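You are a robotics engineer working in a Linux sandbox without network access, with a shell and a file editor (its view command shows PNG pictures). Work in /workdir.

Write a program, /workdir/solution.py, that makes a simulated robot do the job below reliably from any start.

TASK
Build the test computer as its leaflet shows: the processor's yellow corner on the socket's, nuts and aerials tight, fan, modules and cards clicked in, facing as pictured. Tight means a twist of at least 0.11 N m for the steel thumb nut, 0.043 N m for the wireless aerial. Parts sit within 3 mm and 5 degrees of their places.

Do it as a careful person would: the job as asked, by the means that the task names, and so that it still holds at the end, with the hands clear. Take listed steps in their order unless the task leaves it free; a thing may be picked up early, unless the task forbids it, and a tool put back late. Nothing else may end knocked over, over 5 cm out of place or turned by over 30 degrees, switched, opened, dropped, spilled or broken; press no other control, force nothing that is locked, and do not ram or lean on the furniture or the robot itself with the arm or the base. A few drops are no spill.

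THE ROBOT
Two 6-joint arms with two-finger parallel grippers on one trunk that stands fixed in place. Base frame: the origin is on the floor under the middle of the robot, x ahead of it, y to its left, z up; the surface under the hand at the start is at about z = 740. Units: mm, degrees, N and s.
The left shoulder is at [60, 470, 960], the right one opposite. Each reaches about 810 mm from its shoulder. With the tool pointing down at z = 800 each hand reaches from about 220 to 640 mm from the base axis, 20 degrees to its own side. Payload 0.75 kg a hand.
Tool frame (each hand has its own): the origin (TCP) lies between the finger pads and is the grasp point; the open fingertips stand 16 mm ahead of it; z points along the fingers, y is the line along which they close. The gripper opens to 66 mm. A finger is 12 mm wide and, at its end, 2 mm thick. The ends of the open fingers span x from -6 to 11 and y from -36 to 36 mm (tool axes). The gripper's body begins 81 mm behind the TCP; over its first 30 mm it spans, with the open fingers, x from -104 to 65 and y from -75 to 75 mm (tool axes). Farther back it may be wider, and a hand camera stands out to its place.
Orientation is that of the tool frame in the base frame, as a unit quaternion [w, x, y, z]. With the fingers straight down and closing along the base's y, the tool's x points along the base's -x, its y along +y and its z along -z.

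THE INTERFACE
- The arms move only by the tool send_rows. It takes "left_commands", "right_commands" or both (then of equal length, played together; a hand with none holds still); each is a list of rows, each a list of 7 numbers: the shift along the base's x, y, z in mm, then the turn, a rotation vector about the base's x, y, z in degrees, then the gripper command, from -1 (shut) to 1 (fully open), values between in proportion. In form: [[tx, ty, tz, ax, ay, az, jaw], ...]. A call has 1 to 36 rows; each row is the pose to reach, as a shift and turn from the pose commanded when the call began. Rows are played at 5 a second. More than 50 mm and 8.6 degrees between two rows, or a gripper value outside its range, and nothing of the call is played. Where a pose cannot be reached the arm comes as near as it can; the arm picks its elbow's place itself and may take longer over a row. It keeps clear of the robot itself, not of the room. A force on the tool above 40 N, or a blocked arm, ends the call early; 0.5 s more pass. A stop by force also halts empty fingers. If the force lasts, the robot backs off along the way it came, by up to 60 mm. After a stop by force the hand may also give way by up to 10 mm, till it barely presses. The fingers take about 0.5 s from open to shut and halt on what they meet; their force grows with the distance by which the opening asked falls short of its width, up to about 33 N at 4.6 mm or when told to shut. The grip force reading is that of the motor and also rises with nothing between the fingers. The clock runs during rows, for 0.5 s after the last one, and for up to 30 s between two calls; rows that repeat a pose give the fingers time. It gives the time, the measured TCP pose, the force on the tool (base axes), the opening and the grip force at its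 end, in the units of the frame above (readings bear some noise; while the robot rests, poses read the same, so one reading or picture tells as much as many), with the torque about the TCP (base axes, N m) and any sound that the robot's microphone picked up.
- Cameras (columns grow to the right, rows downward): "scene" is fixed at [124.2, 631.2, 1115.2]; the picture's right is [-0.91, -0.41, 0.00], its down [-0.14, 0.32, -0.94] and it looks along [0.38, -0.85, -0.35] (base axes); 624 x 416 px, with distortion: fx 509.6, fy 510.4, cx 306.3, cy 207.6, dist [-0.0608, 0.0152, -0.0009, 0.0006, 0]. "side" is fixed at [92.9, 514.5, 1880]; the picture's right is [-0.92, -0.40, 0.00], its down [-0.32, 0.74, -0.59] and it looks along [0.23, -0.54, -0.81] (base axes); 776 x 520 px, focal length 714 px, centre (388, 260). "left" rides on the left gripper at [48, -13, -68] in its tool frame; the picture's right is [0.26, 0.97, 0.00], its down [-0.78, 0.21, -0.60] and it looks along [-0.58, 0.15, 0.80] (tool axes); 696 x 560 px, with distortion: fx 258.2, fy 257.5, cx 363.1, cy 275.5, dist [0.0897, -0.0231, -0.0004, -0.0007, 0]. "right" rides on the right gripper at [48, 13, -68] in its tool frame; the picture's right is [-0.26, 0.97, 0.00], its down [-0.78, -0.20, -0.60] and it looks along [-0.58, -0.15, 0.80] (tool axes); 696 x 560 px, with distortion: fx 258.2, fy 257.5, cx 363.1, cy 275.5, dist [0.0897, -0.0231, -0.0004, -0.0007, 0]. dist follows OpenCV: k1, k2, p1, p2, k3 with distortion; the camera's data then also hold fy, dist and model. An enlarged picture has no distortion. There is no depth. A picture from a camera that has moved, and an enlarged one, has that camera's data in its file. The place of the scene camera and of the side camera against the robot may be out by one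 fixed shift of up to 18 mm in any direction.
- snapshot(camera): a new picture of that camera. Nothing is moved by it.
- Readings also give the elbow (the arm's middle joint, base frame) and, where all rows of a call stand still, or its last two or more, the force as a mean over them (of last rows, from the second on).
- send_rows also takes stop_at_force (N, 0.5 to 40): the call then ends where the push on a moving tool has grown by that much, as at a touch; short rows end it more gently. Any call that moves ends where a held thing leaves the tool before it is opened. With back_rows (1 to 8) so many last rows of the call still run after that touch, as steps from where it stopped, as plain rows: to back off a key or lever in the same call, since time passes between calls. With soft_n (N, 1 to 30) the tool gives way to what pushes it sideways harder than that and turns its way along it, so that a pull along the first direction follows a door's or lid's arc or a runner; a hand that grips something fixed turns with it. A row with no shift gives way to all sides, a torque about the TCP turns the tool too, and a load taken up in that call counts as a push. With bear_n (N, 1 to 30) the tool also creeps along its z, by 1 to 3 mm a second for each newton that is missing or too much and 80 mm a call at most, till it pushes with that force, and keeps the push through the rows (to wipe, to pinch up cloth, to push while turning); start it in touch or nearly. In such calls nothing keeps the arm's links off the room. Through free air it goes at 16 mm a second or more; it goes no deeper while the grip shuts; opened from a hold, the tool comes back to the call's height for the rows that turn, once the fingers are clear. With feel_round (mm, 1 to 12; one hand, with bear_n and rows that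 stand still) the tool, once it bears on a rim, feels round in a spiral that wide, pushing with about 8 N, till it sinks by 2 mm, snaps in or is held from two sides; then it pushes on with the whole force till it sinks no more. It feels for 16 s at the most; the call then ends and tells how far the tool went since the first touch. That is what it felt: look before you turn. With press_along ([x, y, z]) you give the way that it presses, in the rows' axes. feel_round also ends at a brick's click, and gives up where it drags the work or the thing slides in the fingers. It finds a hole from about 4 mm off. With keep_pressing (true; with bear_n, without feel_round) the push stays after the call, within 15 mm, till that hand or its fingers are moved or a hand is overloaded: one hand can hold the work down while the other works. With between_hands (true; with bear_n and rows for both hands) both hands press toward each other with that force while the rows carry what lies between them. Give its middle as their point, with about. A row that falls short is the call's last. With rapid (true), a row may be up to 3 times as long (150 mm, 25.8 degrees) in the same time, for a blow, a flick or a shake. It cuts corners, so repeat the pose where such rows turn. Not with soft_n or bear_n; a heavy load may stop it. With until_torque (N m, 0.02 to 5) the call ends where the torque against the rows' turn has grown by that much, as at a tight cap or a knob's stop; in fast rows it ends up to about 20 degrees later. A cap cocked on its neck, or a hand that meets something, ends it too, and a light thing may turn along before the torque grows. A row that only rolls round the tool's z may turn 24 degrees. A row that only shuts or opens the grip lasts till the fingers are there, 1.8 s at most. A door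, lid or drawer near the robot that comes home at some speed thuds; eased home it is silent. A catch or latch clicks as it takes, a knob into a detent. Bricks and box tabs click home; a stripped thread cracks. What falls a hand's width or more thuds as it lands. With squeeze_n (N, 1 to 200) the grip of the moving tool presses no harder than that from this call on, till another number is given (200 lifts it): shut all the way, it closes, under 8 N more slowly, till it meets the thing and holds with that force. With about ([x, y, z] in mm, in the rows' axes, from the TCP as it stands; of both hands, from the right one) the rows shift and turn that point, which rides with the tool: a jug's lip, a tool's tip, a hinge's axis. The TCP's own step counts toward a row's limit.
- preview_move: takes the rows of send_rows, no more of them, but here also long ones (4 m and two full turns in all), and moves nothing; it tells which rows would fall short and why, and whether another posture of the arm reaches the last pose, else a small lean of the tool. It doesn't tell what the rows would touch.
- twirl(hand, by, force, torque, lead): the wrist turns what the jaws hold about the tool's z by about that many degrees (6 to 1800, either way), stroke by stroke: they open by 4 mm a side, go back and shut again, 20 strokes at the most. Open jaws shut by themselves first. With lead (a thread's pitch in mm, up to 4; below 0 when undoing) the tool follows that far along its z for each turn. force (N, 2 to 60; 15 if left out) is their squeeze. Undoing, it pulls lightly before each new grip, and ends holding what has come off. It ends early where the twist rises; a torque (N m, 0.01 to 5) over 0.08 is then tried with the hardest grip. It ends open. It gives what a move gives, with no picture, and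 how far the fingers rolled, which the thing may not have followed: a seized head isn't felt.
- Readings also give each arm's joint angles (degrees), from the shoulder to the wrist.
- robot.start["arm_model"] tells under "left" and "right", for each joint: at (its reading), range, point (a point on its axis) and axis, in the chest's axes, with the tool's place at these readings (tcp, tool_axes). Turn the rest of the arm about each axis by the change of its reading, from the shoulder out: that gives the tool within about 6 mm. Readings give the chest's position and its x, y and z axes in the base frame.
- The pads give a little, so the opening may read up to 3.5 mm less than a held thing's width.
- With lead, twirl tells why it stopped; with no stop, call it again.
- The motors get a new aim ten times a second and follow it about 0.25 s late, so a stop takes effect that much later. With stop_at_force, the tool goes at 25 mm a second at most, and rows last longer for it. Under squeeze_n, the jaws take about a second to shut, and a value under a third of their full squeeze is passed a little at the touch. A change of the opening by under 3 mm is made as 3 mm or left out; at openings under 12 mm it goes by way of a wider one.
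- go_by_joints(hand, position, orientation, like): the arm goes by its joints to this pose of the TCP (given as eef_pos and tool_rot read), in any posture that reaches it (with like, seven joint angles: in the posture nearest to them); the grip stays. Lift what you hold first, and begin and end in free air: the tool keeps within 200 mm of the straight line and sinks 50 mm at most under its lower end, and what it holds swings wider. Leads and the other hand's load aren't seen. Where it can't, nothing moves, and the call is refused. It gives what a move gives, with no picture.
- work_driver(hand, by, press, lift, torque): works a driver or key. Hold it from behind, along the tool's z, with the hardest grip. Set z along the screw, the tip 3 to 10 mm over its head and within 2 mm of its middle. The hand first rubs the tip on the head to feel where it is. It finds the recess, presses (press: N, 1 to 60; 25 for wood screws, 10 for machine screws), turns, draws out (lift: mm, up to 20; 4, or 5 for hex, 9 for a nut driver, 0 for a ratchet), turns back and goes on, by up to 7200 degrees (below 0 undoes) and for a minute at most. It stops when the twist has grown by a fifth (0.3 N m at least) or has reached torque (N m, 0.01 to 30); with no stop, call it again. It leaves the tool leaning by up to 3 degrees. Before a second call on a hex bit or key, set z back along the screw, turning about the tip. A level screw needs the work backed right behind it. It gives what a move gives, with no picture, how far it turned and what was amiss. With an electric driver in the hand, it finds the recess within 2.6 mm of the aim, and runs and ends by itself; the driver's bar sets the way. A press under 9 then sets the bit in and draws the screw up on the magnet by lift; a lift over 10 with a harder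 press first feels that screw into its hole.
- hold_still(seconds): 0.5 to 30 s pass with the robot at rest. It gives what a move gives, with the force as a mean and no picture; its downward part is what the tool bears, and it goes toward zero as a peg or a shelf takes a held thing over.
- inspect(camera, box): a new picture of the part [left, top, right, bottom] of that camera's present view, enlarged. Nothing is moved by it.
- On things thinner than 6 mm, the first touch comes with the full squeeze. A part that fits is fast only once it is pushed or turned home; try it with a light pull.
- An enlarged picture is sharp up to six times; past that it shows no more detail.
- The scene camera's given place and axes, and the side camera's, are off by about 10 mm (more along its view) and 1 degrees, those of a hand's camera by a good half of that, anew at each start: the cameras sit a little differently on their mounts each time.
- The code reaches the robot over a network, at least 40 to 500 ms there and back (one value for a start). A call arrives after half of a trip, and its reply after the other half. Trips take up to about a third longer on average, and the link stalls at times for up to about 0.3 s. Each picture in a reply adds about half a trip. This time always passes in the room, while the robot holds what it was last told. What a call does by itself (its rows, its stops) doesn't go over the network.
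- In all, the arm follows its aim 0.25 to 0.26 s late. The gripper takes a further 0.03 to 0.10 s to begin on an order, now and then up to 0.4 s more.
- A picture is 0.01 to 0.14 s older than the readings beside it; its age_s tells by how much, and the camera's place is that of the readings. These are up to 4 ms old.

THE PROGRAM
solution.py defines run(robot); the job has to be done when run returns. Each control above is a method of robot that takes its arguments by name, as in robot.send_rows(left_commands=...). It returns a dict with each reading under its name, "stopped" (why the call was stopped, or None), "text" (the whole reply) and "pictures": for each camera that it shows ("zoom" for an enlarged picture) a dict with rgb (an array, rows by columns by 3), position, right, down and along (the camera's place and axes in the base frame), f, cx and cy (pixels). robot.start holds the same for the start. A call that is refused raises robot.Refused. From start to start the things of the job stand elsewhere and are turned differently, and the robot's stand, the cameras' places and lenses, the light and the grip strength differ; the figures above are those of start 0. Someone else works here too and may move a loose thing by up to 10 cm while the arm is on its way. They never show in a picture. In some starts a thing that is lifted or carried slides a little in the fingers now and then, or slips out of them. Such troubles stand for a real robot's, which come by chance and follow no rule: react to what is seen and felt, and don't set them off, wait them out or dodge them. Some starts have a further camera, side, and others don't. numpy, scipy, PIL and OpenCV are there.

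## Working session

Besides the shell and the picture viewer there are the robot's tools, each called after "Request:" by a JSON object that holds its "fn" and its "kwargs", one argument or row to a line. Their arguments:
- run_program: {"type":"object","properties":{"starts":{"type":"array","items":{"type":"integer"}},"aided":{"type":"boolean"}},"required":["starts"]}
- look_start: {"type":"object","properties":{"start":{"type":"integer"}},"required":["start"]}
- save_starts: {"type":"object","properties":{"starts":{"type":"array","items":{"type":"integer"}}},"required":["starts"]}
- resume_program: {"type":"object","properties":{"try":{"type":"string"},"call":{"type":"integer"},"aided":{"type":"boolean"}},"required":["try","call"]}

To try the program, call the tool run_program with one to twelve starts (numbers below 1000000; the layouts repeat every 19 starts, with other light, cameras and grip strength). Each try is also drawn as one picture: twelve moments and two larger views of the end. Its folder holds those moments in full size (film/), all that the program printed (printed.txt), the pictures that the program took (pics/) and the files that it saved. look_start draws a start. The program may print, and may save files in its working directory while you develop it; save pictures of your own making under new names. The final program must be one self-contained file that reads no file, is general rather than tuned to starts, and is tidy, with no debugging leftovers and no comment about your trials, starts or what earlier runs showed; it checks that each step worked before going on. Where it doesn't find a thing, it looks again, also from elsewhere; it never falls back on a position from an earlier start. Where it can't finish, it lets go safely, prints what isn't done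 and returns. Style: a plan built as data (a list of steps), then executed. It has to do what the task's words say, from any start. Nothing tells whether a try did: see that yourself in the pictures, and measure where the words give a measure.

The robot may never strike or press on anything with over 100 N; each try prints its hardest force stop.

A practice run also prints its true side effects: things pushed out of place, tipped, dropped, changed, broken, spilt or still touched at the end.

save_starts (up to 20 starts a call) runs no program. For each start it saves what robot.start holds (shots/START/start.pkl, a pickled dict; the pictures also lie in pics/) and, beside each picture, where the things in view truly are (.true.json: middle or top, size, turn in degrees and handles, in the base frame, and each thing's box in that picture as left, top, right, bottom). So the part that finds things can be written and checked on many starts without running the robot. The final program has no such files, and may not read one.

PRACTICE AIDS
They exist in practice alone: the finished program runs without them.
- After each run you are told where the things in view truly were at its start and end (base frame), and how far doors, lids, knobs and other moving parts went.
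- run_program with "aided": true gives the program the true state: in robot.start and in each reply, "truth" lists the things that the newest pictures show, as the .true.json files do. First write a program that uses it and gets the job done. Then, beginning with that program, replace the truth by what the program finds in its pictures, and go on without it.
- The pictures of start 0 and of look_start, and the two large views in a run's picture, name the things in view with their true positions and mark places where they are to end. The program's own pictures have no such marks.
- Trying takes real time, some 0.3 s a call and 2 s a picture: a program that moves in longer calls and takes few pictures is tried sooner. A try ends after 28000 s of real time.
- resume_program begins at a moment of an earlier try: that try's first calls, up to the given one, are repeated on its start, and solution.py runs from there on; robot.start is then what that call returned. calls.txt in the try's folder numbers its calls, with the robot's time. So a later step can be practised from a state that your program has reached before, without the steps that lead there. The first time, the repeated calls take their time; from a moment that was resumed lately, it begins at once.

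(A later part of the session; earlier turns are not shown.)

```bash
cd /workdir && cat src/b_shape.py src/e_board.py src/f_parts.py src/g_hand.py
```

```text
from a_geom import *


# ---------------------------------------------------------------- shapes

def box(x, y, size_x, size_y, low, high, colour=None):
    return np.array([x, y, (low + high) / 2, size_x / 2, size_y / 2, (high - low) / 2, 0]), colour


def rod(x, y, diameter, low, high, colour=None, foot=None):
    """An upright rod; with foot, it is so much thicker at its lower end."""
    return np.array([x, y, (low + high) / 2, diameter / 2, diameter / 2, (high - low) / 2, (foot or diameter) / 2]), colour


def patch(axis, level, corners, colour=None, side=1):
    """A flat mark on the face across an axis; the corners give the two other coordinates."""
    return np.insert(np.array(corners, float), axis, level, axis=1), side * np.eye(3)[axis], colour


def oblong(u, v, size_u, size_v):
    return [(u + a * size_u / 2, v + b * size_v / 2) for a, b in ((-1, -1), (1, -1), (1, 1), (-1, 1))]


def ring(u, v, diameter):
    angles = np.linspace(0, 2 * np.pi, int(np.clip(2.5 * diameter, 14, 48)), endpoint=False)
    return np.c_[u + diameter / 2 * np.cos(angles), v + diameter / 2 * np.sin(angles)]


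def pick_some(count, total):
    return np.random.default_rng(0).permutation(total)[:count]


def depth_in(solids, points):
    """Signed distance of each point to each solid (negative inside)."""
    local = np.abs(points[:, None] - solids[:, :3])
    beyond = local - solids[:, 3:6]
    rods = solids[:, 6] > 0
    if rods.any():
        beyond[:, rods, 0] = np.hypot(local[:, rods, 0], local[:, rods, 1]) - solids[rods, 3]
        beyond[:, rods, 1] = -1e3
    return norm(np.maximum(beyond, 0), axis=2) + np.minimum(beyond.max(2), 0)


def hides(solids, eye, points, margin=-0.25):
    """Which points the solids, grown by a margin, hide from the eye."""
    ray = eye - points
    ray = np.where(np.abs(ray) < 1e-6, 1e-6, ray)[:, None].astype(np.float32)
    start = (points[:, None] - solids[:, :3]).astype(np.float32)
    half = np.maximum(solids[:, 3:6] + margin, 0.01).astype(np.float32)
    middle, width = -start / ray, half / np.abs(ray)
    enter, leave = middle - width, middle + width
    rods = solids[:, 6] > 0
    if rods.any():
        flat, across = start[:, rods, :2], ray[..., :2]
        length = (across ** 2).sum(2)
        nearest = -(flat * across).sum(2) / length
        chord = half[rods, 0] ** 2 - ((flat + nearest[..., None] * across) ** 2).sum(2)
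        chord = np.sign(chord) * np.sqrt(np.abs(chord) / length)
        enter[:, rods, 0], leave[:, rods, 0] = nearest - chord, nearest + chord
    return (np.maximum(enter.max(2), 0) < np.minimum(leave.min(2), 1)).any(1)


class Shape:
    """Boxes and upright rods with flat marks on them, sampled along their edges and over their faces."""

    def __init__(self, solids, marks=(), spacing=2.5, rounding=0.0):
        self.solids = np.array([solid for solid, _ in solids])
        self.spacing, self.rounding = spacing, rounding
        self.low = (self.solids[:, :3] - self.solids[:, 3:6]).min(0)
        self.high = (self.solids[:, :3] + self.solids[:, 3:6]).max(0)
        self.middle, self.radius = (self.low + self.high) / 2, norm(self.high - self.low) / 2
        self.corners = np.array(list(itertools.product(*zip(self.low, self.high))))
        edges, faces, self.flanks = [], [], []
        for solid, colour in solids:
            (self._add_rod if solid[6] else self._add_box)(solid, colour, edges, faces)
        self.points = np.vstack([face[0] for face in faces])
        self.normals = np.vstack([np.broadcast_to(face[1], face[0].shape) for face in faces])
        self.colours = np.concatenate([[face[2] or ""] * len(face[0]) for face in faces]).astype("U8")
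        for corners, normal, colour in marks:
            self._add_mark(corners, normal, colour, edges)
        outside = depth_in(self.solids, self.points + 0.3 * self.normals).min(1) > 0
        self.points, self.normals, self.colours = self.points[outside], self.normals[outside], self.colours[outside]
        self.edges = np.vstack(edges)
        self.skin = np.vstack([self.points, self.edges[:, 0]])
        cells = np.unique((self.skin // 7).astype(int), axis=0, return_index=True)[1]
        self.balls = np.c_[self.skin[cells], np.full(len(cells), 4.5)]
        body = self.edges[depth_in(self.solids[[colour != "gold" for _, colour in solids]], self.edges[:, 0]).min(1) < 1, 0]
        self.feet = np.insert(body[pick_some(60, len(body))], 3, 0, axis=1)

    def _line(self, start, end, one, other):
        """Rows of point, direction and the normals of the two faces that meet there."""
        count = max(1, int(round(norm(end - start) / self.spacing)))
        points = start + np.outer((np.arange(count) + 0.5) / count, end - start)
        return np.stack(np.broadcast_arrays(points, unit(end - start), one, other), 1)

    def _spread(self, half):
        count = max(1, int(round(half / self.spacing)))
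        return ((np.arange(count) + 0.5) / count * 2 - 1) * half

    def _add_box(self, solid, colour, edges, faces):
        middle, half = solid[:3], solid[3:6]
        for axis in range(3):
            along, one, other = np.roll(np.eye(3), -axis, 0)
            for a, b in itertools.product((-1, 1), repeat=2):
                corner = middle + (a * one + b * other) * half
                edges.append(self._line(corner - along * half, corner + along * half, a * one, b * other))
            grid = np.array([u * one + v * other for u in self._spread(half @ one) for v in self._spread(half @ other)])
            faces += [(middle + side * along * half + grid, side * along, colour) for side in (-1, 1)]

    def _add_rod(self, solid, colour, edges, faces):
        middle, up = solid[:3], np.array([0, 0, 1.0])
        out = np.insert(unit(ring(0, 0, 2 * solid[3])), 2, 0, axis=1)
        for side, radius in ((-1, solid[6]), (1, solid[3])):
            end = middle + side * up * solid[5]
            edges.append(np.stack(np.broadcast_arrays(end + out * radius, np.cross(up, out), out, side * up), 1))
            faces.append((end + out[::3] * radius * 0.7, side * up, colour))
        levels = self._spread(solid[5])
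        radii = np.interp(levels, (-solid[5], solid[5]), solid[[6, 3]])
        faces += [(middle + level * up + out[::2] * radius, out[::2], colour) for level, radius in zip(levels, radii)]
        self.flanks.append((np.stack(np.broadcast_arrays(middle + levels[:, None] * up, up, up, up), 1), radii))

    def _add_mark(self, corners, normal, colour, edges):
        edges += [self._line(a, b, normal, normal) for a, b in zip(corners, np.roll(corners, -1, 0))]
        inward = np.cross(normal, np.roll(corners, -1, 0) - corners)
        inward *= np.sign((corners.mean(0) - corners[0]) @ inward[0])
        on_face = np.abs((self.points - corners[0]) @ normal) < 0.8
        within = (((self.points[:, None] - corners) * unit(inward)).sum(2) > -1).all(1)
        keep = ~(on_face & within)
        inner = corners.mean(0) + np.concatenate([(corners - corners.mean(0))[::1 + len(corners) // 8] * share
                                                  for share in (0.3, 0.6)])
        self.points = np.vstack([self.points[keep], inner])
        self.normals = np.vstack([self.normals[keep], np.broadcast_to(normal, inner.shape)])
        self.colours = np.concatenate([self.colours[keep], [colour or ""] * len(inner)])

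    def outline(self, eye):
        """Points and directions of the edges that an eye sees, and which of them lie on the silhouette."""
        edges = [self.edges]
        for line, radii in self.flanks:
            toward = (eye - line[0, 0]) * [1, 1, 0]
            share = radii[0] / max(norm(toward), radii[0] + 1e-3)
            for side in (-1, 1):
                out = unit(toward) * share + side * np.cross([0, 0, 1], unit(toward)) * np.sqrt(1 - share ** 2)
                edges.append(np.stack(np.broadcast_arrays(line[:, 0] + np.outer(radii, out), line[:, 1],
                                                          unit(toward), -unit(toward)), 1))
        points, along, one, other = np.vstack(edges).transpose(1, 0, 2)
        ray = unit(eye - points)
        facing = np.stack([(one * ray).sum(1), (other * ray).sum(1)])
        rim = facing.min(0) < 0.02
        seen = facing.max(0) > 0.03
        seen[seen] = ~hides(self.solids, eye, points[seen])
        if self.rounding:
            out = unit(np.cross(along, ray))
            out *= np.sign((out * (one + other)).sum(1, keepdims=True))
            corner = np.abs((one * other).sum(1, keepdims=True)) < 0.5
            points = points + corner * self.rounding * (np.where(rim[:, None], out, unit(one + other)) - one - other)
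        return points[seen], along[seen], rim[seen]
from d_fit import *


# ---------------------------------------------------------------- the bench
# The world's frame lies on the table under the middle of the mainboard; the ports are on its +y side.

TABLE, FRONT = 740.0, -206.0
MAT, PCB, SLOT_TOP = 12.0, 29.6, 37.6

# The small bright components on the circuit board, which serve as landmarks.
SPECKS = np.insert(np.reshape([
    -101.64, 25.17, -98.48, 115.53, -94.19, -82.96, -91.88, -24.22, -87.18, 9.39, -91.22, 14.86, -86.90, 79.13,
    -83.72, 126.30, -73.98, -91.84, -75.67, -31.06, -68.14, -28.62, -71.37, 6.35, -68.37, 33.45, -80.78, 41.53,
    -75.36, 56.29, -73.65, 77.71, -68.08, 77.83, -80.99, 94.33, -76.67, 99.41, -73.62, 105.32, -74.21, 111.12,
    -52.72, -89.55, -52.69, -84.84, -59.97, -13.40, -64.58, 101.26, -67.14, 118.95, -55.72, 120.30, -65.06, 126.94,
    -41.39, -96.46, -42.30, -90.64, -46.25, -46.23, -42.89, -41.02, -37.49, -21.76, -37.83, -13.56, -38.76, -6.00,
    -38.76, 39.66, -38.81, 43.87, -42.68, 75.19, -43.61, 105.02, -23.75, -95.27, -35.98, -85.65, -24.43, -82.57,
    -23.86, -77.52, -34.50, -71.98, -36.36, -35.04, -25.76, -2.94, -33.58, 33.49, -30.61, 57.77, -27.40, 95.48,
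    -32.61, 112.31, -33.44, 128.15, -11.45, -73.36, -11.95, -57.48, -21.97, -53.63, -8.65, -49.16, -16.44, -42.90,
    -14.93, -6.15, -9.01, -5.86, -9.09, 0.34, -12.91, 2.76, -13.00, 9.19, -7.87, 10.49, -9.07, 24.51, -20.83, 25.99,
    -8.55, 47.42, -15.66, 49.86, -11.71, 54.84, -10.93, 63.28, -20.42, 82.61, -6.53, -75.87, -0.39, -72.18,
    3.32, -16.20, -2.50, 37.51, 6.43, 63.70, -1.84, 93.08, -1.97, 119.81, 13.72, -92.16, 19.07, -90.73, 14.82, -66.61,
    10.15, -61.85, 17.40, -47.86, 16.66, 2.22, 34.64, -93.51, 28.35, -93.02, 29.55, -88.26, 31.12, -78.98,
    35.33, -67.66, 28.57, -19.84, 35.05, 68.84, 42.20, -97.31, 38.46, -92.55, 40.55, -65.39, 46.65, -56.07,
    41.22, 70.74, 59.88, -55.89, 62.66, -41.38, 58.62, -20.40, 64.83, 68.81, 59.96, 73.15, 73.78, -64.73,
    76.36, -54.76, 77.90, -14.09, 79.98, -1.46, 71.40, 25.21, 73.42, 32.18, 81.12, 50.46, 69.18, 56.20, 76.87, 91.63,
    89.77, -64.56, 88.28, -57.92, 94.31, -50.74, 89.21, -42.54, 83.04, -8.17, 96.37, -7.26, 89.68, -2.78,
    94.39, 22.68, 86.50, 57.95, 96.59, 63.84, 99.88, -52.84, 104.42, -19.80, 97.47, 51.27, 105.30, 52.90,
    102.39, 83.23, 97.46, 88.19, 101.84, 92.72], (-1, 2)), 2, PCB, axis=1)

SLOTS = {"right memory": (36, -31, 132.8, 8.2), "left memory": (36, 104.95, 132.8, 8.2),
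         "orange": (-4.1, -83.95, 28.7, 10.2), "yellow": (66.7, -83.95, 54.8, 10.2),
         "graphics": (-57.9, 49.2, 8.2, 92), "sound": (-98.9, 75, 10.2, 28.5)}
SOCKET = (36, 37)
STUDS = [(-24, 37), (96, 37)]
POSTS = [(-84.7, -127), (84.7, -127)]
STUD_TOP, POST_SEAT, POST_TOP = 55.4, 42.4, 50.2

MAINBOARD = Shape(
    [box(0, 0, 240, 290, MAT, 18), box(0, 15.2, 225.5, 244.2, PCB - 1.6, PCB), box(*SOCKET, 47.9, 47.9, PCB, 33.6),
     box(-69.1, -53.3, 34, 35, PCB, 38.6), box(36, 79.7, 66, 5.5, PCB, 36.3), box(36, -6.2, 68, 7.8, PCB, 35.2)]
    + [box(*slot, PCB, SLOT_TOP) for slot in SLOTS.values()]
    + [box(x, 129.7, 16, 14, PCB, 43.3) for x in (-19.6, 14.3, 50.4, 85.3)]
    + [solid for stud in STUDS for solid in (rod(*stud, 8.9, PCB, 38.9), rod(*stud, 5, 38.9, STUD_TOP))]
    + [solid for post in POSTS for solid in (rod(*post, 12.5, 18, POST_SEAT), rod(*post, 5.9, POST_SEAT, POST_TOP))], spacing=5)

# The tray under the mainboard, with the holders for the cards and the processor's pedestal.
HOLDERS = [(55, -185, 137.5, 12), (55, -230, 137.5, 12), (10, -295, 34, 12), (85, -295, 59, 12), (-65, -252, 12, 97),
           (-125, -252, 12, 34)]
TRAY = Shape([box(-15, 0, 300, 690, -MAT, MAT), box(-120, 200, 28, 28, MAT, 22)]
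             + [box(*holder, MAT, 21) for holder in HOLDERS], spacing=12)
DECK = Shape([box(-30, 0, 420, 1280, 770, 835)] + [rod(60, y, diameter, 835, top) for y in (-470, 470)
                                                   for diameter, top in ((210, 860), (140, 1000))], spacing=60)
FLOOR = Shape([box(FRONT - 200, 0, 400, 1600, -1, 0)], spacing=25)
from e_board import *


# ---------------------------------------------------------------- the parts
# A part's frame lies at the middle of its underside, with z up as it is built in and x along its length.

TAB = 6.0
UP, FLAT = [(0, 0, 1)], [(0, 1, 0), (0, -1, 0)]
FLIPS = [turn(axis) for axis in np.vstack([np.zeros(3), 180 * np.eye(3)])]
QUARTERS = [rz(angle) for angle in (0, 90, 180, 270)]


class Kind:
    """A kind of part: its shape and main colour, which axes may point up at rest, and the turns that look alike."""

    def __init__(self, name, shape, colour, rests, twins, holders=()):
        self.name, self.shape, self.colour, self.rests = name, shape, colour, rests
        self.round = bool(shape.solids[0, 6])
        size = shape.high - shape.low
        self.stands = [up for up in rests if np.abs(up) @ size < 1.6 * size.min()][:2]
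        middle = pose(shape.middle if self.round else shape.solids[0, :3])
        self.twins = [middle @ pose(rotation=twin) @ inverse(middle) for twin in twins]
        self.holders = [pose((x, y, 21 - TAB), rz(0 if length > width else -90)) for x, y, length, width in holders]


def card(length, thickness, height, tab, colour, marks=(), **options):
    solids = [box(0, 0, length, thickness, TAB, height, colour), box(0, 0, tab, 1.6, 0, TAB, "gold")]
    return Shape(solids, marks, **options)


CORNERS = np.array(list(itertools.product((-1, 1), repeat=2)))
PROCESSOR = Kind("processor", Shape(
    [box(0, 0, 36, 36, 2, 6, "white"), box(0, 0, 40, 40, 0, 2, "green")],
    [patch(2, 6, [(-17.3, 17.3), (-5.3, 17.3), (-17.3, 5.3)], "yellow")]), "white", UP, QUARTERS)
SINK = Kind("heat sink", Shape(
    [box(0, 0, 54, 54, 0, 23.2, "copper"), box(0, 0, 139.6, 17.2, 0.9, 3.2, "steel")]
    + [rod(x, y, 3.8, 23.2, 29.6, "dark") for x, y in 20 * CORNERS],
    [patch(2, 3.2, ring(x, 0, 6.55)) for x in (-60, 60)], spacing=3), "copper", UP + FLAT, QUARTERS[:2])
NUT = Kind("thumb nut", Shape(
    [rod(0, 0, 15.5, 3.85, 23.7, "steel"), rod(0, 0, 10.7, 0, 3.85, "steel")],
    [patch(2, 23.7, ring(0, 0, 5.7), "dark"), patch(2, 0, ring(0, 0, 6.9), side=-1)], spacing=1.5), "steel", UP + FLAT, FLIPS[:2])
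FAN = Kind("fan", Shape(
    [box(0, 0, 52, 52, 0, 15, "white")],
    [patch(2, 15, ring(0, 0, 46.8), "dark")] + [patch(2, 15, ring(x, y, 4.7)) for x, y in 20 * CORNERS]),
    "dark", UP, FLIPS[:1])
MEMORY = Kind("memory stick", card(
    133, 7, 36, 126, "red", [patch(1, 3.5 * side, [(-26.4, 35.4), (-18.5, 24), (18.5, 24), (26.4, 35.4)], side=side)
                             for side in (-1, 1)], spacing=3, rounding=0.6), "red", UP + FLAT, FLIPS[:2], HOLDERS[:2])
YELLOW = Kind("yellow module", card(54, 14, 40, 49.5, "yellow", spacing=2, rounding=1.2),
              "yellow", UP + FLAT, FLIPS[:2], HOLDERS[3:4])
ORANGE = Kind("orange module", card(28, 9, 46, 22.6, "orange", spacing=2, rounding=1.3),
              "orange", UP + FLAT, FLIPS[:2], HOLDERS[2:3])
GRAPHICS = Kind("graphics card", card(
    150, 18, 64, 85, "dark", [patch(1, -9, ring(x, 35, 48.2), side=-1) for x in (-33, 33)]
    + [patch(2, 64, oblong(0, 0, 105, 6.4), "lime")], spacing=3.5, rounding=0.4), "dark", UP + FLAT, FLIPS, HOLDERS[4:5])
SOUND = Kind("sound card", card(
    70, 9, 50, 22.6, "blue", [patch(2, 50, ring(x, -1, 6.1), colour) for x, colour in ((-15, "lime"), (0, None), (15, "white"))],
    rounding=0.5), "blue", UP + FLAT, FLIPS, HOLDERS[5:])
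AERIAL = Kind("aerial", Shape(
    [rod(0, 0, 9.4, 40, 98, "dark", 11.4), rod(0, 0, 14, 0, 24, "dark"), rod(0, 0, 14, 24, 27), rod(0, 0, 14, 27, 34.4, "dark"),
     rod(0, 0, 11.4, 34.4, 40, "dark", 14), rod(0, 0, 6, 98, 102, "dark", 9.4)], spacing=2.5), "dark", UP + FLAT, FLIPS[:2])
KINDS = [YELLOW, MEMORY, MEMORY, SOUND, SINK, ORANGE, GRAPHICS, FAN, PROCESSOR, AERIAL, AERIAL, NUT, NUT]
from f_parts import *


# ---------------------------------------------------------------- the gripper

OPEN, TIP, PAD_X = 66.0, 16.0, 3.0

# Cuts through a finger: z, then its span in x and, from the inside of its tip, in y.
FINGER = np.array([(16, -1.4, 8.4, 0, 2), (0, -7, 11.3, 1.6, 9.3), (-25, -16, 16.4, 4.2, 20.3), (-33, -19, 29, 5, 24),
                   (-46, -24, 33, 6.2, 25), (-58, -28, 32, 7, 25), (-80, -26, 27, 8, 28)], float)
FINGER_EDGES = np.array([(-1.5, -0.1, 15.8, -23.9, 6.15, -46.1), (8.35, 2.3, 15.6, 16.5, 20.2, -25.05),
                         (2.48, 1.7, -0.5, -14.72, 6.48, -48.06), (1.5, 1.83, 0.7, 6.24, 4.23, -23.4),
                         (8.9, 0.48, 13.2, 15.6, 4.46, -22.35)]).reshape(-1, 2, 3)


def finger_cut(z):
    return [np.interp(-z, -FINGER[:, 0], FINGER[:, column]) for column in range(1, 5)]


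def finger_balls():
    """Balls (middle and radius) that fill one finger."""
    balls, z = [], TIP - 1.2
    while z > -80:
        left, right, inner, outer = finger_cut(z)
        radius = (outer - inner) / 2
        count = int(np.ceil((right - left - 2 * radius) / (1.5 * radius))) + 1
        balls += [(x, inner + radius, z, 1.05 * radius) for x in np.linspace(left + radius, right - radius, count)]
        z -= 1.5 * radius
    return np.array(balls)


FINGER_BALLS = finger_balls()
BODY_BALLS = np.array([(x, y, -101, 27) for x in (-16, 11) for y in (-53, -18, 18, 53)]
                      + [(x, y, -116, 29) for x in (-58, -94) for y in (-6, 6)]
                      + [(0, 0, z, 37) for z in (-140, -172, -204)] + [(38, 0, -105, 17)], float)


def hand_balls(sign, gap):
    """Balls that fill a gripper, in its tool frame."""
    finger = FINGER_BALLS + [0, gap / 2, 0, 0]
    return np.vstack([finger, finger * [1, -1, 1, 1], BODY_BALLS, [(56, 13 * sign, -86, 22)]])


def coarse_hand(gap):
    """A few balls that hold a gripper."""
    finger = ((3.5, 1, 12, 6), (2, 5, 2, 9), (1, 9, -13, 13), (4, 14, -34, 22), (3, 16, -60, 28))
    return np.array([(x, side * (y + gap / 2), z, radius) for x, y, z, radius in finger for side in (-1, 1)]
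                    + [(-2, -38, -101, 42), (-2, 38, -101, 42), (-76, 0, -116, 46), (52, 0, -92, 36), (0, 0, -170, 50)])


class Fingers:
    """The straight edges of the open fingers, to be fitted like a shape."""
    spacing = 2

    def __init__(self, gap):
        lines = np.vstack([(FINGER_EDGES + [0, gap / 2, 0]) * [1, side, 1] for side in (-1, 1)])
        counts = (norm(lines[:, 1] - lines[:, 0], axis=1) / self.spacing).astype(int)
        self.points = np.vstack([np.linspace(*line, count) for line, count in zip(lines, counts)])
        self.along = np.repeat(unit(lines[:, 1] - lines[:, 0]), counts, 0)

    def outline(self, eye):
        return self.points, self.along, np.ones(len(self.points), bool)


def mask_fingers(view, tool, gap, margin=0.7):
    """Marks the pixels that the fingers of a gripper cover."""
    to_camera = inverse(view.camera) @ tool
    share = np.linspace(0, 1, 7)[:, None, None]
    for side in (-1, 1):
        cuts = np.array([[(x, side * (y + gap / 2), z + margin) for x in (left - margin, right + margin)
                          for y in (inner - margin, outer + margin)] for z, left, right, inner, outer in FINGER])
        for one, other in zip(cuts, cuts[1:]):
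            corners = one + share * (other - one)
            local = carry(to_camera, (corners + share[:, None] * (corners[:, [2, 3, 0, 1]] - corners)).reshape(-1, 3))
            local = local[local[:, 2] > 3]
            if len(local) > 2:
                cv2.fillConvexPoly(view.free, cv2.convexHull(view.pixels(local).astype(np.int32)), 0)
```

```bash
cd /workdir && cat src/m_grips.py src/n_scene.py
```

```text
from l_survey import *


# ---------------------------------------------------------------- ways to hold the parts

PAD = np.array([(x, 0, z) for z in (15.7, 14, 11, 7, 3) for x in (-1, 2, 5, 8)], float)
PAD_WEIGHTS = np.repeat([3, 3, 2, 1, 1], 4) / 40


def needed_room(balls):
    """How far each ball of a hand has to stay from things, in its tool frame."""
    return 0.3 + 0.04 * (TIP - balls[:, 2])


class Grips:
    """The ways to hold a kind of part: the tool's pose in the part's frame, the width, and how poor each grip is."""

    def __init__(self, kind, pinches, alike, weight, centre):
        self.kind, self.weight, self.centre = kind, weight, np.array(centre, float)
        self.alike = np.array([pose(rotation=rz(angle)) for angle in range(0, 360, alike)])
        rows = [row for pinch in pinches for row in self._pinches(*pinch)]
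        self.frames, self.widths, self.flaws, self.pushes = (np.array(column) for column in zip(*rows))

    def _pinches(self, solid, axis, spots, depths, flaw, pushes):
        """Grips across an axis of a solid, the fingertips so deep past each spot; pushes: how far off its middle."""
        middle, half = solid[:3], solid[3:6]
        closing, width = np.eye(3)[axis], 2 * half[axis]
        face = np.where(closing, 99, half if not solid[6] else [3.6, 3.6, half[2]])
        balls = hand_balls(0, width + 6)
        balls = balls[(balls[:, 2] < -12)]
        for spot, depth, angle, side in itertools.product(spots, depths, range(0, 360, 10), (-1, 1)):
            along = turn(angle * closing) @ np.roll(closing, 1)
            axes = np.stack([np.cross(side * closing, along), side * closing, along], 1)
            frame = pose(np.insert(spot, axis, middle[axis]), axes) @ pose((-3.5, 0, depth - TIP))
            pad = carry(frame, PAD)
            cover = PAD_WEIGHTS * (np.abs(pad - middle) < face + 0.3).all(1)
            if cover.sum() < (0.3 if min(face) > 3.2 else 0.15):
                continue
            touch = cover @ pad / cover.sum()
            if (depth_in(self.kind.shape.solids, carry(frame, balls[:, :3])).min(1) < balls[:, 3] + 1).any():
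                continue
            lever = norm(np.cross(touch - self.centre, closing))
            yield (frame, width, flaw + 3 * (1 - cover.sum()) ** 2 + 0.06 * self.weight * lever,
                   abs(touch[0]) <= pushes and along[2] < 0.2)

    def only(self, some):
        fewer = copy.copy(self)
        fewer.frames, fewer.widths, fewer.flaws, fewer.pushes = (
            column[some] for column in (self.frames, self.widths, self.flaws, self.pushes))
        return fewer

    def with_taken(self, frame, width):
        """These grips and, last, one that is already taken and cannot be chosen anew."""
        more = self.only(np.r_[:len(self.frames), np.argmin(norm((self.frames - frame)[:, :3] * [30, 30, 30, 1], axis=(1, 2)))])
        more.frames[-1], more.widths[-1], more.flaws[-1] = frame, width, np.inf
        return more

    def taken(self, some):
        return np.broadcast_to(np.isinf(self.flaws), some.shape)[some]


def grid(*axes):
    return np.array(list(itertools.product(*axes)), float)


def card_grips(kind, alike, weight, places, others=()):
    body = kind.shape.solids[0]
    top = kind.shape.high[2]
    faces = (body, 1, grid(places, (top - 10, top - 20)), (6,), 0, max(0.3 * body[3], 10))
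    return Grips(kind, [faces, *others], alike, weight, body[:3])


def all_grips():
    def body(kind, index=0):
        return kind.shape.solids[index]
    whole_processor, whole_memory = box(0, 0, 40, 40, 0, 6)[0], box(0, 0, 126, 5, 0, 36)[0]
    return {grips.kind: grips for grips in (
        Grips(PROCESSOR, [(whole_processor, axis, [(0, 3.5)], (-0.5, 0.5, 1.5, 2.2), 0, 99) for axis in (0, 1)], 360, 0.2, (0, 0, 3)),
        Grips(SINK, [(body(SINK), 1, grid((-12, 0, 12), (9, 15)), (5,), 0, 99),
                     (body(SINK), 0, grid((-12, 0, 12), (15,)), (5,), 1, 99)], 180, 2.5, (0, 0, 9)),
        Grips(NUT, [(body(NUT), 1, grid((0,), (10, 14, 18)), (3, 6), 0, 99)], 15, 0.3, (0, 0, 13)),
        Grips(FAN, [(body(FAN), 1, grid((-12, 0, 12), (8,)), (3, 5.5), 0, 99)], 90, 0.4, (0, 0, 7)),
        Grips(AERIAL, [(body(AERIAL), 1, grid((0,), (50, 70, 90)), (7,), 0.5, 99),
                       (box(0, 0, 14, 14, 0, 34)[0] + np.eye(7)[6], 1, grid((0,), (14, 26)), (7,), 0, 99)],
              15, 0.2, (0, 0, 45)),
        card_grips(MEMORY, 180, 0.3, (-56, -38, -18, 0, 18, 38, 56),
                   [(whole_memory, 2, grid((-45, -22, 0, 22, 45), (0,)), (2.5,), 2, -1)]),
        card_grips(YELLOW, 180, 0.3, (-16, 0, 16), [(body(YELLOW), 0, grid((0,), (16, 24, 32)), (2, 5), 0.5, 99)]),
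        card_grips(ORANGE, 180, 0.2, (-5, 0, 5), [(body(ORANGE), 0, grid((0,), (20, 29, 38)), (1.5, 3.5), 0.5, 99)]),
        card_grips(GRAPHICS, 360, 1.5, (-60, -40, -20, 0, 20, 40, 60),
                   [(body(GRAPHICS), 2, grid((-64, -52, 52, 64), (0,)), (4, 7), 1, -1)]),
        card_grips(SOUND, 360, 0.3, (-24, -10, 0, 10, 24), [(box(0, 0, 70, 9, 6, 50)[0], 2, grid((-24, 24), (0,)), (3,), 1, -1)]))}


def reach_costs(arm, place, grips, rise):
    """Tool poses for all grips on a part at a place, and how awkward each is for an arm, whatever is in the way.

    The arm also has to reach each pose raised by rise.
    """
    tools = place @ grips.alike[:, None] @ grips.frames
    costs = np.full(tools.shape[:2], np.inf)
    some = tools[..., 2, 2] < 0.1
    margin = np.minimum(arm.margin(tools[some]), arm.margin(pose((0, 0, rise)) @ tools[some])) + 1.2 * grips.taken(some)
    costs[some] = np.where(margin > 1.5, 3 * np.exp(-np.abs(margin) / 5) + 2.5 * (1 + tools[some][:, 2, 2]), np.inf)
    return costs, tools


def hold_costs(cell, arm, part, place, grips, rise=20):
    """For each grip, how awkward it is for an arm on a part at a place, with the best tool pose and opening for it."""
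    reach, tools = reach_costs(arm, place, grips, rise)
    costs, gaps = np.full(reach.shape, np.inf), np.zeros(reach.shape)
    hopeful = np.isfinite(reach)
    hopeful[hopeful] = cell.room(carry_balls(tools[hopeful], BODY_BALLS), [part]).min(1) > 0
    for spare, price in ((20, 0), (11, 0.7), (6, 2)):
        for width in np.unique(grips.widths):
            some = hopeful & (grips.widths == width) & (costs > price + 1)
            if not some.any():
                continue
            gap = min(width + spare, OPEN)
            balls = np.vstack([hand_balls(arm.sign, gap), hand_balls(arm.sign, width)[:2 * len(FINGER_BALLS)]])
            slack = (cell.room(carry_balls(tools[some], balls), [part]) - needed_room(balls)).min(1) + grips.taken(some)
            cost = np.where(slack > 0, price + 3 * np.exp(-np.abs(slack) / 2), np.inf)
            gaps[some] = np.where(cost < costs[some], gap, gaps[some])
            costs[some] = np.minimum(costs[some], cost)
    costs += reach
    best = costs.argmin(0), np.arange(len(grips.frames))
    return costs[best], tools[best], gaps[best]
from m_grips import *


# ---------------------------------------------------------------- keeping track of the parts

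SURE = 0.3
LEAFLET = Shape([box(0, 0, 1, 420, 0, 297)], spacing=10)


def find_leaflet(views):
    """The leaflet and the room behind it; all the room in which it may lean, if it does not show."""
    lean = pose((-96.4, 0, 5.2), ry(30))
    outline = carry(pose((290, 10, 0)) @ lean, LEAFLET.edges[:, 0])
    views = sorted(views, key=lambda view: -view.shows(view.project(outline)).sum())[:6]
    frames = np.array([pose((x, y, 0), rz(yaw)) @ lean
                       for x, y, yaw in grid(range(235, 350, 5), range(-50, 80, 6), np.arange(-15, 16, 1.5))])
    scores = Search(views, [], []).edge_score(LEAFLET, frames, views, 60)
    frame, support = max((fit(LEAFLET, frame, views, (4, 2.5, 1.5), (frame, trust((10, 10, 1), (0.5, 0.5, 3))))
                          for frame in frames[np.argsort(-scores)[:4]]), key=lambda found: found[1])
    if support < 0.45:
        return Thing("leaflet", leaflet_shape(), np.eye(4), veil=0.6)
    return Thing("leaflet", Shape([box(47, 0, 100, 426, -10, 300)], spacing=30), frame, veil=0.4)


def search_in(cell, views, without=(), *stretch):
    """A search in some views, in which all things but some are known."""
    known = [thing for thing in cell.things if thing.frame is not None and thing not in (UNSEEN, *without)]
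    return Search(views, [(thing.shape, thing.frame) for thing in known],
                  [(FLOOR, np.eye(4), 0.6)] + [(thing.shape, thing.frame, thing.veil) for thing in known], *stretch)


def take_stock(cell):
    """Looks round and finds all the parts."""
    views = look_round(cell)
    cell.things = [Thing("mainboard", MAINBOARD, np.eye(4), veil=0.4), Thing("tray", TRAY, np.eye(4), veil=1),
                   Thing("deck", DECK, cell.arms[0].base, veil=1), find_leaflet(views)]
    search, doubtful = search_in(cell, views), []
    for kind in KINDS:
        sureness, frame = search.find(kind)
        cell.things.append(Thing(kind.name, kind.shape, frame, kind))
        if frame is not None:
            search.take(kind.shape, frame)
        if sureness < SURE:
            doubtful.append(cell.things[-1])
    for part in doubtful:
        with watchful(cell):
            locate(cell, part)


@contextlib.contextmanager
def watchful(cell):
    """Keeps the hands above anything that may lie on the table unseen."""
    cell.things.append(UNSEEN)
    try:
        yield
    finally:
        cell.things.remove(UNSEEN)


def visible_share(cell, arm, eyes, points, part):
    """For each eye, the share of some points that neither the things nor the other arm hide."""
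    rays = unit(eyes[:, None] - points)
    steps = np.r_[6:40:6, 45:130:14, 150:260:25][:, None]
    probes = np.insert(points[:, None] + steps * rays[:, :, None], 3, 0, axis=-1)
    free = cell.room(probes, [part, UNSEEN]).min(-1) > 0
    return (free & (ball_gap(probes, cell.arm_balls(cell.other(arm), False)) > 1)).mean(1)


def vantage(cell, arms, part, points, eyes=(), steep=0.0):
    """Takes a hand to where its camera sees some points of a part well, and from another side than some eyes do."""
    target, options = points.mean(0), []
    for arm in arms:
        frames = np.concatenate([viewpoints(cell, arm, target, distance, (0, 18, 35, 50), room=14).reshape(-1, 4, 4)
                                 for distance in (190, 240, 300, 370)])
        if len(frames):
            frames = frames[ball_gap(carry_balls(frames, coarse_hand(OPEN)), cell.arm_balls(cell.other(arm))) > 25]
        if not len(frames):
            continue
        cameras = (frames @ arm.eye)[:, :3, 3]
        sides = unit(cameras - target)
        novelty = np.minimum(cdist(sides, unit(np.array(eyes) - target)).min(1), 1) if len(eyes) else 0
        worth = novelty + steep * sides[:, 2] - 0.003 * norm(cameras - target, axis=1) - 0.0003 * effort(arm, frames)
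        worth -= 0.5 * np.exp(-arm.margin(frames) / 6)
        some = np.argsort(-worth)[:260]
        worth = worth[some] + 2.5 * visible_share(cell, arm, cameras[some], points, part)
        options += [(worth[index], arm, frames[some[index]]) for index in np.argsort(-worth)[:24:4]]
    for _, arm, frame in sorted(options, key=lambda option: -option[0]):
        way = cell.route(arm, arm.read_for(frame))
        if way is not None:
            cell.follow(arm, way)
            return arm
    return None


def close_view(cell, arm, points):
    return cell.zoom(cell.look(arm), points)


def examine(cell, part, arms):
    """Looks at a lying part from several sides, and fits it there or nearby; gives how sure that is."""
    views, sureness = [], 0
    for count in range(1, 5):
        points = carry(part.frame, part.shape.points[pick_some(8, len(part.shape.points))])
        eyes = [view.camera[:3, 3] for view in views]
        arm = (vantage(cell, arms[:1], part, points, eyes, 0.2 if views else 2)
               or vantage(cell, arms[1:], part, points, eyes, 0.2 if views else 2))
        if arm is None:
            break
        views.append(close_view(cell, arm, part.middle + 1.25 * (carry(part.frame, part.shape.corners) - part.middle)))
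        if count >= (3 if part.kind is NUT else 2):
            search = search_in(cell, views, [part], part.middle[:2] - 130, part.middle[:2] + 130)
            sureness, frame = search.find(part.kind, [part.frame])
            moved = frame is not None and norm(carry(frame, part.shape.middle) - part.middle) > 0.5 * part.shape.radius
            if sureness > 0.6 * SURE:
                part.frame = frame
            if moved or sureness > SURE or sureness < 0.6 * SURE:
                return 0.99 * SURE * (sureness > 0.6 * SURE) if moved else sureness
    return sureness


def seek(cell, part):
    """Looks over the whole table for a part whose place is not known."""
    part.frame, views = None, []
    with watchful(cell):
        for arm in cell.arms:
            cell.go(cell.other(arm), cell.other(arm).rest)
            views += survey(cell, arm, [(x, -y * arm.sign) for x, y in SPOTS + [(0, 70)]])
    part.frame = search_in(cell, views).find(part.kind)[1]


def locate(cell, part):
    """Makes sure where a lying part is."""
    for attempt in range(5):
        if part.frame is None:
            seek(cell, part)
        if part.frame is not None:
            sureness = examine(cell, part, sorted(cell.arms, key=lambda arm: norm(arm.shoulder - part.middle)))
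            if sureness > SURE * (1 - 0.1 * attempt):
                return
            if sureness < 0.6 * SURE:
                part.frame = None
    raise Setback(f"the {part.name} is not to be found")
```

```bash
cd /workdir && cat src/o_plan.py src/p_hold.py
```

```text
from n_scene import *


# ---------------------------------------------------------------- choosing the grips that bring a part to its place

PUT_DOWN, HAND_OVER = 7.0, 6.0      # what a change of grip costs


def free_map(cell, without):
    """How far each 5 mm square of the table lies from things and from edges."""
    free = np.zeros((181, 91), np.uint8)
    free[5:-5, 5:-13] = 1
    for thing in cell.things:
        if thing.frame is None or thing in without or thing.name in ("deck", "leaflet"):
            continue
        for solid in thing.shape.solids:
            corners = carry(thing.frame, solid[:3] + solid[3:6] * grid((-1, 1), (-1, 1), (-1, 1)))
            outline = cv2.convexHull(map_cells(corners).astype(np.int32))
            if corners[:, 2].max() > MAT + 1 or thing.kind:
                cv2.fillConvexPoly(free, outline, 0)
            cv2.polylines(free, [outline], True, 0, 1 + int(max(corners[:, 2].max() - 60, 0) / 6))
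    return 5 * cv2.distanceTransform(free, cv2.DIST_L2, 3)


def map_cells(points):
    return np.clip((points[..., :2] + [225, 450]) / 5 + 0.5, 0, [90, 180]).astype(int)


def stations(cell, part, without):
    """Poses in which a part can be put down for a while, within reach of both arms or near one of them."""
    shape, free = part.shape, free_map(cell, without)
    spots = grid(range(-190, 160, 10), range(-420, 421, 10), (0,))
    spots[:, 2] = MAT * (depth_in(TRAY.solids[:1], spots)[:, 0] < 0)
    distances = np.array([norm((spots - arm.shoulder)[:, :2], axis=1) for arm in cell.arms])
    strains = np.vstack([np.maximum(np.abs(distances - 440) - 40, 0), np.maximum(distances.max(0) - 520, 0)])
    places = [holder for holder in part.kind.holders if not any(
        thing.frame is not None and thing not in without and thing.kind
        and ball_gap(carry_balls(holder, shape.balls), carry_balls(thing.frame, thing.shape.balls)) < 0 for thing in cell.things)]
    for up in part.kind.stands:
        height = np.abs(up) @ (shape.high - shape.middle)
        for yaw in [0] if up in UP and part.kind.round else range(0, 360, 30):
            lying = pose((0, 0, height), rz(yaw) @ turn(90 * np.cross(up, UP[0]))) @ pose(-shape.middle)
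            columns, rows = np.moveaxis(map_cells(spots[:, None] + carry(lying, shape.feet[:, :3])), -1, 0)
            room = free[rows, columns].min(1)
            worth = np.where(room > 7, np.minimum(room, 40) - 0.3 * strains, -np.inf)
            places += [shifted(lying, spots[index]) for index in set(worth.argmax(1)) if room[index] > 7]
    return places


def pair_costs(grips):
    """What it costs for two hands to hold a part by each two grips, and the turn of the second that does best."""
    hands = np.array([carry_balls(frame, coarse_hand(width + 10)) for frame, width in zip(grips.frames, grips.widths)])
    turns = grips.alike[::3] if grips.kind.round else grips.alike[:1]
    costs = np.full((len(turns), len(hands), len(hands)), np.inf)
    for cost, turning in zip(costs, turns):
        others = carry_balls(turning, hands.reshape(-1, 4))
        for row, hand, frame in zip(cost, hands, grips.frames):
            room = (cdist(hand[:, :3], others[:, :3]) - hand[:, 3:] - others[:, 3]).min(0).reshape(len(hands), -1).min(1)
            alike = (turning @ grips.frames)[:, :3, 2] @ frame[:3, 2]
            row[:] = np.where((room > 2) & (alike < 0.6), HAND_OVER + 5 * np.exp(-np.abs(room) / 5) + alike ** 2, np.inf)
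    return costs.min(0), turns[costs.argmin(0)]


def meeting(cell, part, frames, widths):
    """A low pose of a part at which the left and the right hand can hold it by a grip each, or None."""
    backed = [frame @ np.array([pose((0, 0, -back)) for back in (0, 15, 30, 50)]) for frame in frames]
    hands = [hand_balls(arm.sign, min(width + 10, OPEN)) for arm, width in zip(cell.arms, widths)]
    if min(ball_gap(carry_balls(backed[one], hands[one]), carry_balls(frames[1 - one], hands[1 - one])).min()
           for one in (0, 1)) < 2.5:
        return None
    left, right = frames[0][:3, 2], frames[1][:3, 2]
    across = unit(right - left)
    below = unit(left + right + 0.01 * frames[0][:3, 0] - across * (across @ (0.01 * frames[0][:3, 0])))
    upright = inverse(pose((frames[0][:3, 3] + frames[1][:3, 3]) / 2, np.c_[np.cross(below, across), across, -below]))
    middle = (cell.arms[0].shoulder + cell.arms[1].shoulder) / 2
    places = np.array([pose((middle[0] + x, middle[1] + y, z), rz(heading) @ rx(lean) @ ry(-tip)) @ upright
                       for x, y, z, heading, lean, tip in grid((260, 330, 400), (-60, 0, 60), range(90, 260, 30), (-25, 0, 25),
                                                               (-25, 0, 25), (-30, 0, 30, 60, 90))])
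    margin = np.min([arm.margin(places @ tool) for arm, tools in zip(cell.arms, backed) for tool in tools[::3]], 0)
    worth = np.minimum(margin, 20) - 0.15 * (places @ inverse(upright))[:, 2, 3]
    places = places[margin > 4][np.argsort(-worth[margin > 4])]
    balls = np.vstack([carry_balls(frame, coarse_hand(width + 10)) for frame, width in zip(frames, widths)]
                      + [part.shape.balls[::3]])
    free = cell.room(carry_balls(places, balls), [part]).min(1) > 22 if len(places) else np.zeros(0, bool)
    return places[free.argmax()] if free.any() else None


class Transfer:
    """The cheapest chain of grips that takes a part to a goal; without a goal, to any free spot."""

    def __init__(self, cell, part, goal, pushed=False):
        self.cell, self.part, self.goal = cell, part, goal
        self.grips = cell.grips[part.kind]
        if part.holder:
            self.grips = self.grips.with_taken(inverse(part.holder.in_hand), part.holder.width)
        self.start, self.end = np.full((2, 2, len(self.grips.frames)), np.inf)
        if part.holder:
            self.start[cell.arms.index(part.holder), -1] = 0
        else:
            self.start = self.costs_at(part.frame) + self.grips.flaws
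        if goal is not None:
            self.end = self.costs_at(goal) + np.where(pushed & ~self.grips.pushes, 2 * HAND_OVER, 0)

    def costs_at(self, place):
        return np.array([hold_costs(self.cell, arm, self.part, place, self.grips)[0] for arm in self.cell.arms])

    def keep_some_grips(self):
        """Goes on with the grips that suit the start or the end best, and an even share of the others."""
        count = len(self.grips.frames)
        some = set(pick_some(130, count)) | {count - 1}
        for costs in (*self.start, *(self.end + self.grips.flaws)):
            order = np.argsort(costs)[:np.isfinite(costs).sum()]
            some |= set(order[:25]) | set(order[pick_some(45, len(order))])
        some = sorted(some)
        self.grips, self.start, self.end = self.grips.only(some), self.start[:, some], self.end[:, some]

    def chain(self, tables, pairs):
        """The cheapest way as a cost and a list of (side, grip, what follows, where or to which grip)."""
        values = [self.end if self.goal is not None else tables.min(0, initial=np.inf)]
        for _ in range(3):
            anew = values[-1] + self.grips.flaws
            waiting = PUT_DOWN + (tables + anew).min((1, 2), initial=np.inf)
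            values.append(np.min([values[0], (tables + waiting[:, None, None]).min(0, initial=np.inf),
                                  (pairs + anew[::-1, None]).min(2)], 0))
        side, grip = np.unravel_index((self.start + values[-1]).argmin(), self.start.shape)
        cost, links = self.start[side, grip] + values[-1][side, grip], []
        while np.isfinite(cost) and values[-1][side, grip] < values[0][side, grip]:
            value, anew = values.pop()[side, grip], values[-1] + self.grips.flaws
            takers = pairs[grip] + anew[1 - side]
            if takers.min() <= value + 1e-6:
                links.append((side, grip, "hand over", takers.argmin()))
                side, grip = 1 - side, takers.argmin()
            else:
                totals = tables[:, side, grip, None, None] + tables + anew
                station, *taker = np.unravel_index(totals.argmin(), totals.shape)
                links.append((side, grip, "put down", station))
                side, grip = taker
        last = ("set in", None) if self.goal is not None else ("put down", tables[:, side, grip].argmin() if len(tables) else 0)
        return cost, links + [(side, grip, *last)]

    def solve(self):
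        """The first grip, what follows on it, and for that the place, or the other hand's grip and the meeting."""
        cell, part = self.cell, self.part
        direct = self.start + self.end
        if direct.min() < min(self.start.min() + (self.end + self.grips.flaws).min() + HAND_OVER, 1e9) + 3 * bool(part.holder):
            side, grip = np.unravel_index(direct.argmin(), direct.shape)
            return cell.arms[side], self.grips.only([grip]), "set in", self.goal
        if not np.isfinite(self.start).any() or not (self.goal is None or np.isfinite(self.end).any()):
            raise Setback(f"there is no room to hold the {part.name}")
        self.keep_some_grips()
        places = stations(cell, part, [part] * (self.goal is not None or part.holder is not None))
        tables = np.array([[rough_costs(arm, place, self.grips) for arm in cell.arms] for place in places])
        tables = tables.reshape(-1, *self.start.shape)
        (pairs, turns), checked, meetings = pair_costs(self.grips), set(), {}
        for _ in range(80):
            cost, links = self.chain(tables, pairs)
            if not np.isfinite(cost):
                break
            sound = True
            for side, grip, action, detail in links:
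                if action == "put down" and detail not in checked:
                    checked.add(detail)
                    tables[detail], sound = self.costs_at(places[detail]), False
                if action == "hand over":
                    frames = [self.grips.frames[grip], turns[grip, detail] @ self.grips.frames[detail]]
                    order = slice(None, None, 1 - 2 * side)
                    place = meeting(cell, part, frames[order], self.grips.widths[[grip, detail]][order])
                    meetings[grip, detail] = frames[1], self.grips.widths[detail], place
                    if place is None:
                        pairs[grip, detail], sound = np.inf, False
            if sound:
                side, grip, action, detail = links[0]
                self.links = cost, links
                target = self.goal if action == "set in" else places[detail] if action == "put down" else meetings[grip, detail]
                return cell.arms[side], self.grips.only([grip]), action, target
        raise Setback(f"no chain of grips takes the {part.name} to its place")


def rough_costs(arm, place, grips):
    """The least that each grip may cost on a part that lies free at a place."""
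    costs, tools = reach_costs(arm, place, grips, 20)
    level = carry(place, grips.kind.shape.feet[:, :3])[:, 2].min()
    some = np.isfinite(costs)
    balls = carry_balls(tools[some], np.vstack([BODY_BALLS, [(56, 0, -86, 22)]]))
    costs[some] += np.where((balls[..., 2] - balls[..., 3]).min(1) > level + 4, 0.7, np.inf)
    return costs.min(0)
from o_plan import *


# ---------------------------------------------------------------- taking, passing on and letting go

DOWN = np.array([0, 0, -1.0])
PINCH = pose((3.5, 0, 12))


def above(frame, height):
    return shifted(frame, -height * DOWN)


def backed(tool, distance):
    return tool @ pose((0, 0, -distance))


def pinched(arm, in_hand):
    """The pose in the hand that is nearest to a given one and lies flat between the pads."""
    nominal = inverse(PINCH) @ inverse(arm.grip)
    step = offset(np.eye(4), inverse(PINCH) @ in_hand @ inverse(nominal))
    return PINCH @ nudged(np.eye(4), step * [1, 0, 1, 0, 1, 0]) @ nominal


def hiders(cell, part):
    return [(thing.shape.solids, thing.frame) for thing in cell.things if thing.frame is not None and thing is not part
            and norm(thing.middle - part.middle) < thing.shape.radius + part.shape.radius + 60]


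def measure(cell, part, views):
    """Fits a held part's pose in the hand to some views; gives how well the edges support it."""
    arm, shape = part.holder, part.shape
    pinch, expected = arm.tool @ PINCH, arm.tool @ pinched(arm, arm.in_hand)
    slopes = block_diag(pinch[:3, :3].T, pinch[:3, :3].T)
    slopes[:3, 3:] = pinch[:3, :3].T @ np.radians(np.cross(np.eye(3), pinch[:3, 3] - expected[:3, 3])).T
    belief = slopes.T @ trust((4, 0.3, 4), (1.5, 8, 1.5)) @ slopes
    sharp = [view.close or view for view in views]
    slides = np.random.default_rng(0).normal(size=(1500, 6)) * [3, 0, 3, 0, 7, 0]
    frames = np.array([pinch @ nudged(np.eye(4), slide) for slide in slides]) @ inverse(pinch) @ expected
    frames = frames[np.argsort(-Search(views, [], [], (0, 0), (5, 5)).edge_score(shape, frames, sharp, 100))[:3]]
    others = hiders(cell, part)
    frame, support = max((fit(shape, start, sharp, (1.5, 1, 0.6, 0.35, 0.25), (expected, belief), others)
                          for start in (expected, *frames)), key=lambda found: found[1])
    arm.in_hand, part.frame = inverse(arm.tool) @ frame, frame
    return support


def around(part, frame=None):
    """Points that frame a part in a picture."""
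    shape = part.shape
    return carry(part.frame if frame is None else frame, shape.middle + 1.2 * (shape.corners - shape.middle))


def check_hold(cell, arm):
    """Makes sure that a part is still between the fingers."""
    part = arm.held
    if part and not -4.5 < arm.gap - arm.width < 2.5:
        arm.held, part.holder = None, None
        part.frame = None
        raise Setback(f"the {part.name} has slipped from the {arm.side} hand")


def come_near(cell, arm, poses):
    """Takes an arm through free air to the first of some poses that it can get to."""
    for frame in poses:
        if arm.margin(frame) > -1:
            with contextlib.suppress(NoWay):
                return cell.travel(arm, frame)
    raise NoWay(f"no free way for the {arm.side} arm")


def take(cell, arm, part, grip, width, gap):
    """Closes a hand on a part, whether that lies or is held out by the other hand."""
    cell.jaws(arm, gap)
    come_near(cell, arm, [backed(part.frame @ grip, back) for back in (45, 30, 60, 18)])
    view = close_view(cell, arm, around(part)).sharpest(part.middle)
    view.doubt = 0.05
    place, support = fit(part.shape, part.frame, [view], (2, 1.2, 0.7, 0.4), (part.frame, trust(1.2, 2)), hiders(cell, part))
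    if support < 0.3:
        raise Setback(f"the {part.name} is not where it was")
    tool = place @ grip
    cell.close_in(arm, tool, tool[:3, 2], (14, 8, 4))
    arm.grip, arm.width = grip, width
    in_hand = pinched(arm, inverse(arm.tool) @ place)
    if gap > width + 9:
        cell.jaws(arm, width + 6)
    cell.jaws(arm, 0)
    if not -4.5 < arm.gap - width < 2.5:
        cell.jaws(arm, gap)
        cell.line(arm, backed(tool, 30))
        raise Setback(f"the {arm.side} hand did not get hold of the {part.name}")
    arm.held, arm.in_hand, part.holder = part, in_hand, arm


def let_go(cell, arm, gap):
    """Opens a hand and draws it back."""
    part, arm.held = arm.held, None
    if part and part.holder is arm:
        part.holder = None
    cell.jaws(arm, gap)
    tool = arm.tool_at(arm.aim)
    for back in (40, 25, 15):
        if arm.margin(backed(tool, back)) > -2:
            return cell.line(arm, backed(tool, back), 8, relax=True)


def pick_up(cell, arm, part, grips):
    _, tools, gaps = hold_costs(cell, arm, part, part.frame, grips)
    part.frame = tools[0] @ inverse(grips.frames[0])
    take(cell, arm, part, grips.frames[0], grips.widths[0], gaps[0])
    cell.line(arm, above(arm.tool_at(arm.aim), 20), 5, relax=True)
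    check_hold(cell, arm)
    measure(cell, part, [close_view(cell, arm, around(part))])


def carry_over(cell, part, place, heights):
    """Brings a held part over a place; gives the one of its like poses that suits the hand, and the opening there."""
    arm = part.holder
    grips = cell.grips[part.kind].with_taken(inverse(arm.in_hand), arm.width).only([-1])
    _, tools, gaps = hold_costs(cell, arm, part, place, grips)
    come_near(cell, arm, [above(tools[0], height) for height in heights])
    check_hold(cell, arm)
    return tools[0] @ arm.in_hand, max(gaps[0], min(arm.width + 6, OPEN))


def put_down(cell, part, place):
    arm = part.holder
    place, gap = carry_over(cell, part, place, (20, 15, 30))
    measure(cell, part, [close_view(cell, arm, around(part))])
    cell.close_in(arm, above(place, -1.2) @ inverse(arm.in_hand), DOWN, (12, 7, 3))
    let_go(cell, arm, gap)
    part.frame = place


def hand_over(cell, part, grip, width, place):
    giver, taker = part.holder, cell.other(part.holder)
    cell.travel(giver, place @ inverse(giver.in_hand))
    check_hold(cell, giver)
    measure(cell, part, [close_view(cell, giver, around(part))])
    take(cell, taker, part, grip, width, min(width + 10, OPEN))
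    let_go(cell, giver, min(giver.width + 10, OPEN))
    check_hold(cell, taker)
    measure(cell, part, [close_view(cell, taker, around(part))])


def bring(cell, part, goal, pushed=False):
    """Takes a part from grip to grip till it is held by one that suits a goal; without a goal, sets it aside."""
    for _ in range(12):
        if not part.holder:
            locate(cell, part)
        arm, grips, action, target = Transfer(cell, part, goal, pushed).solve()
        if not part.holder:
            pick_up(cell, arm, part, grips)
        elif action == "hand over":
            hand_over(cell, part, *target)
        elif action == "put down":
            put_down(cell, part, target)
            if goal is None:
                return
        else:
            return
    raise Setback(f"the {part.name} does not get into a fitting grip")
```

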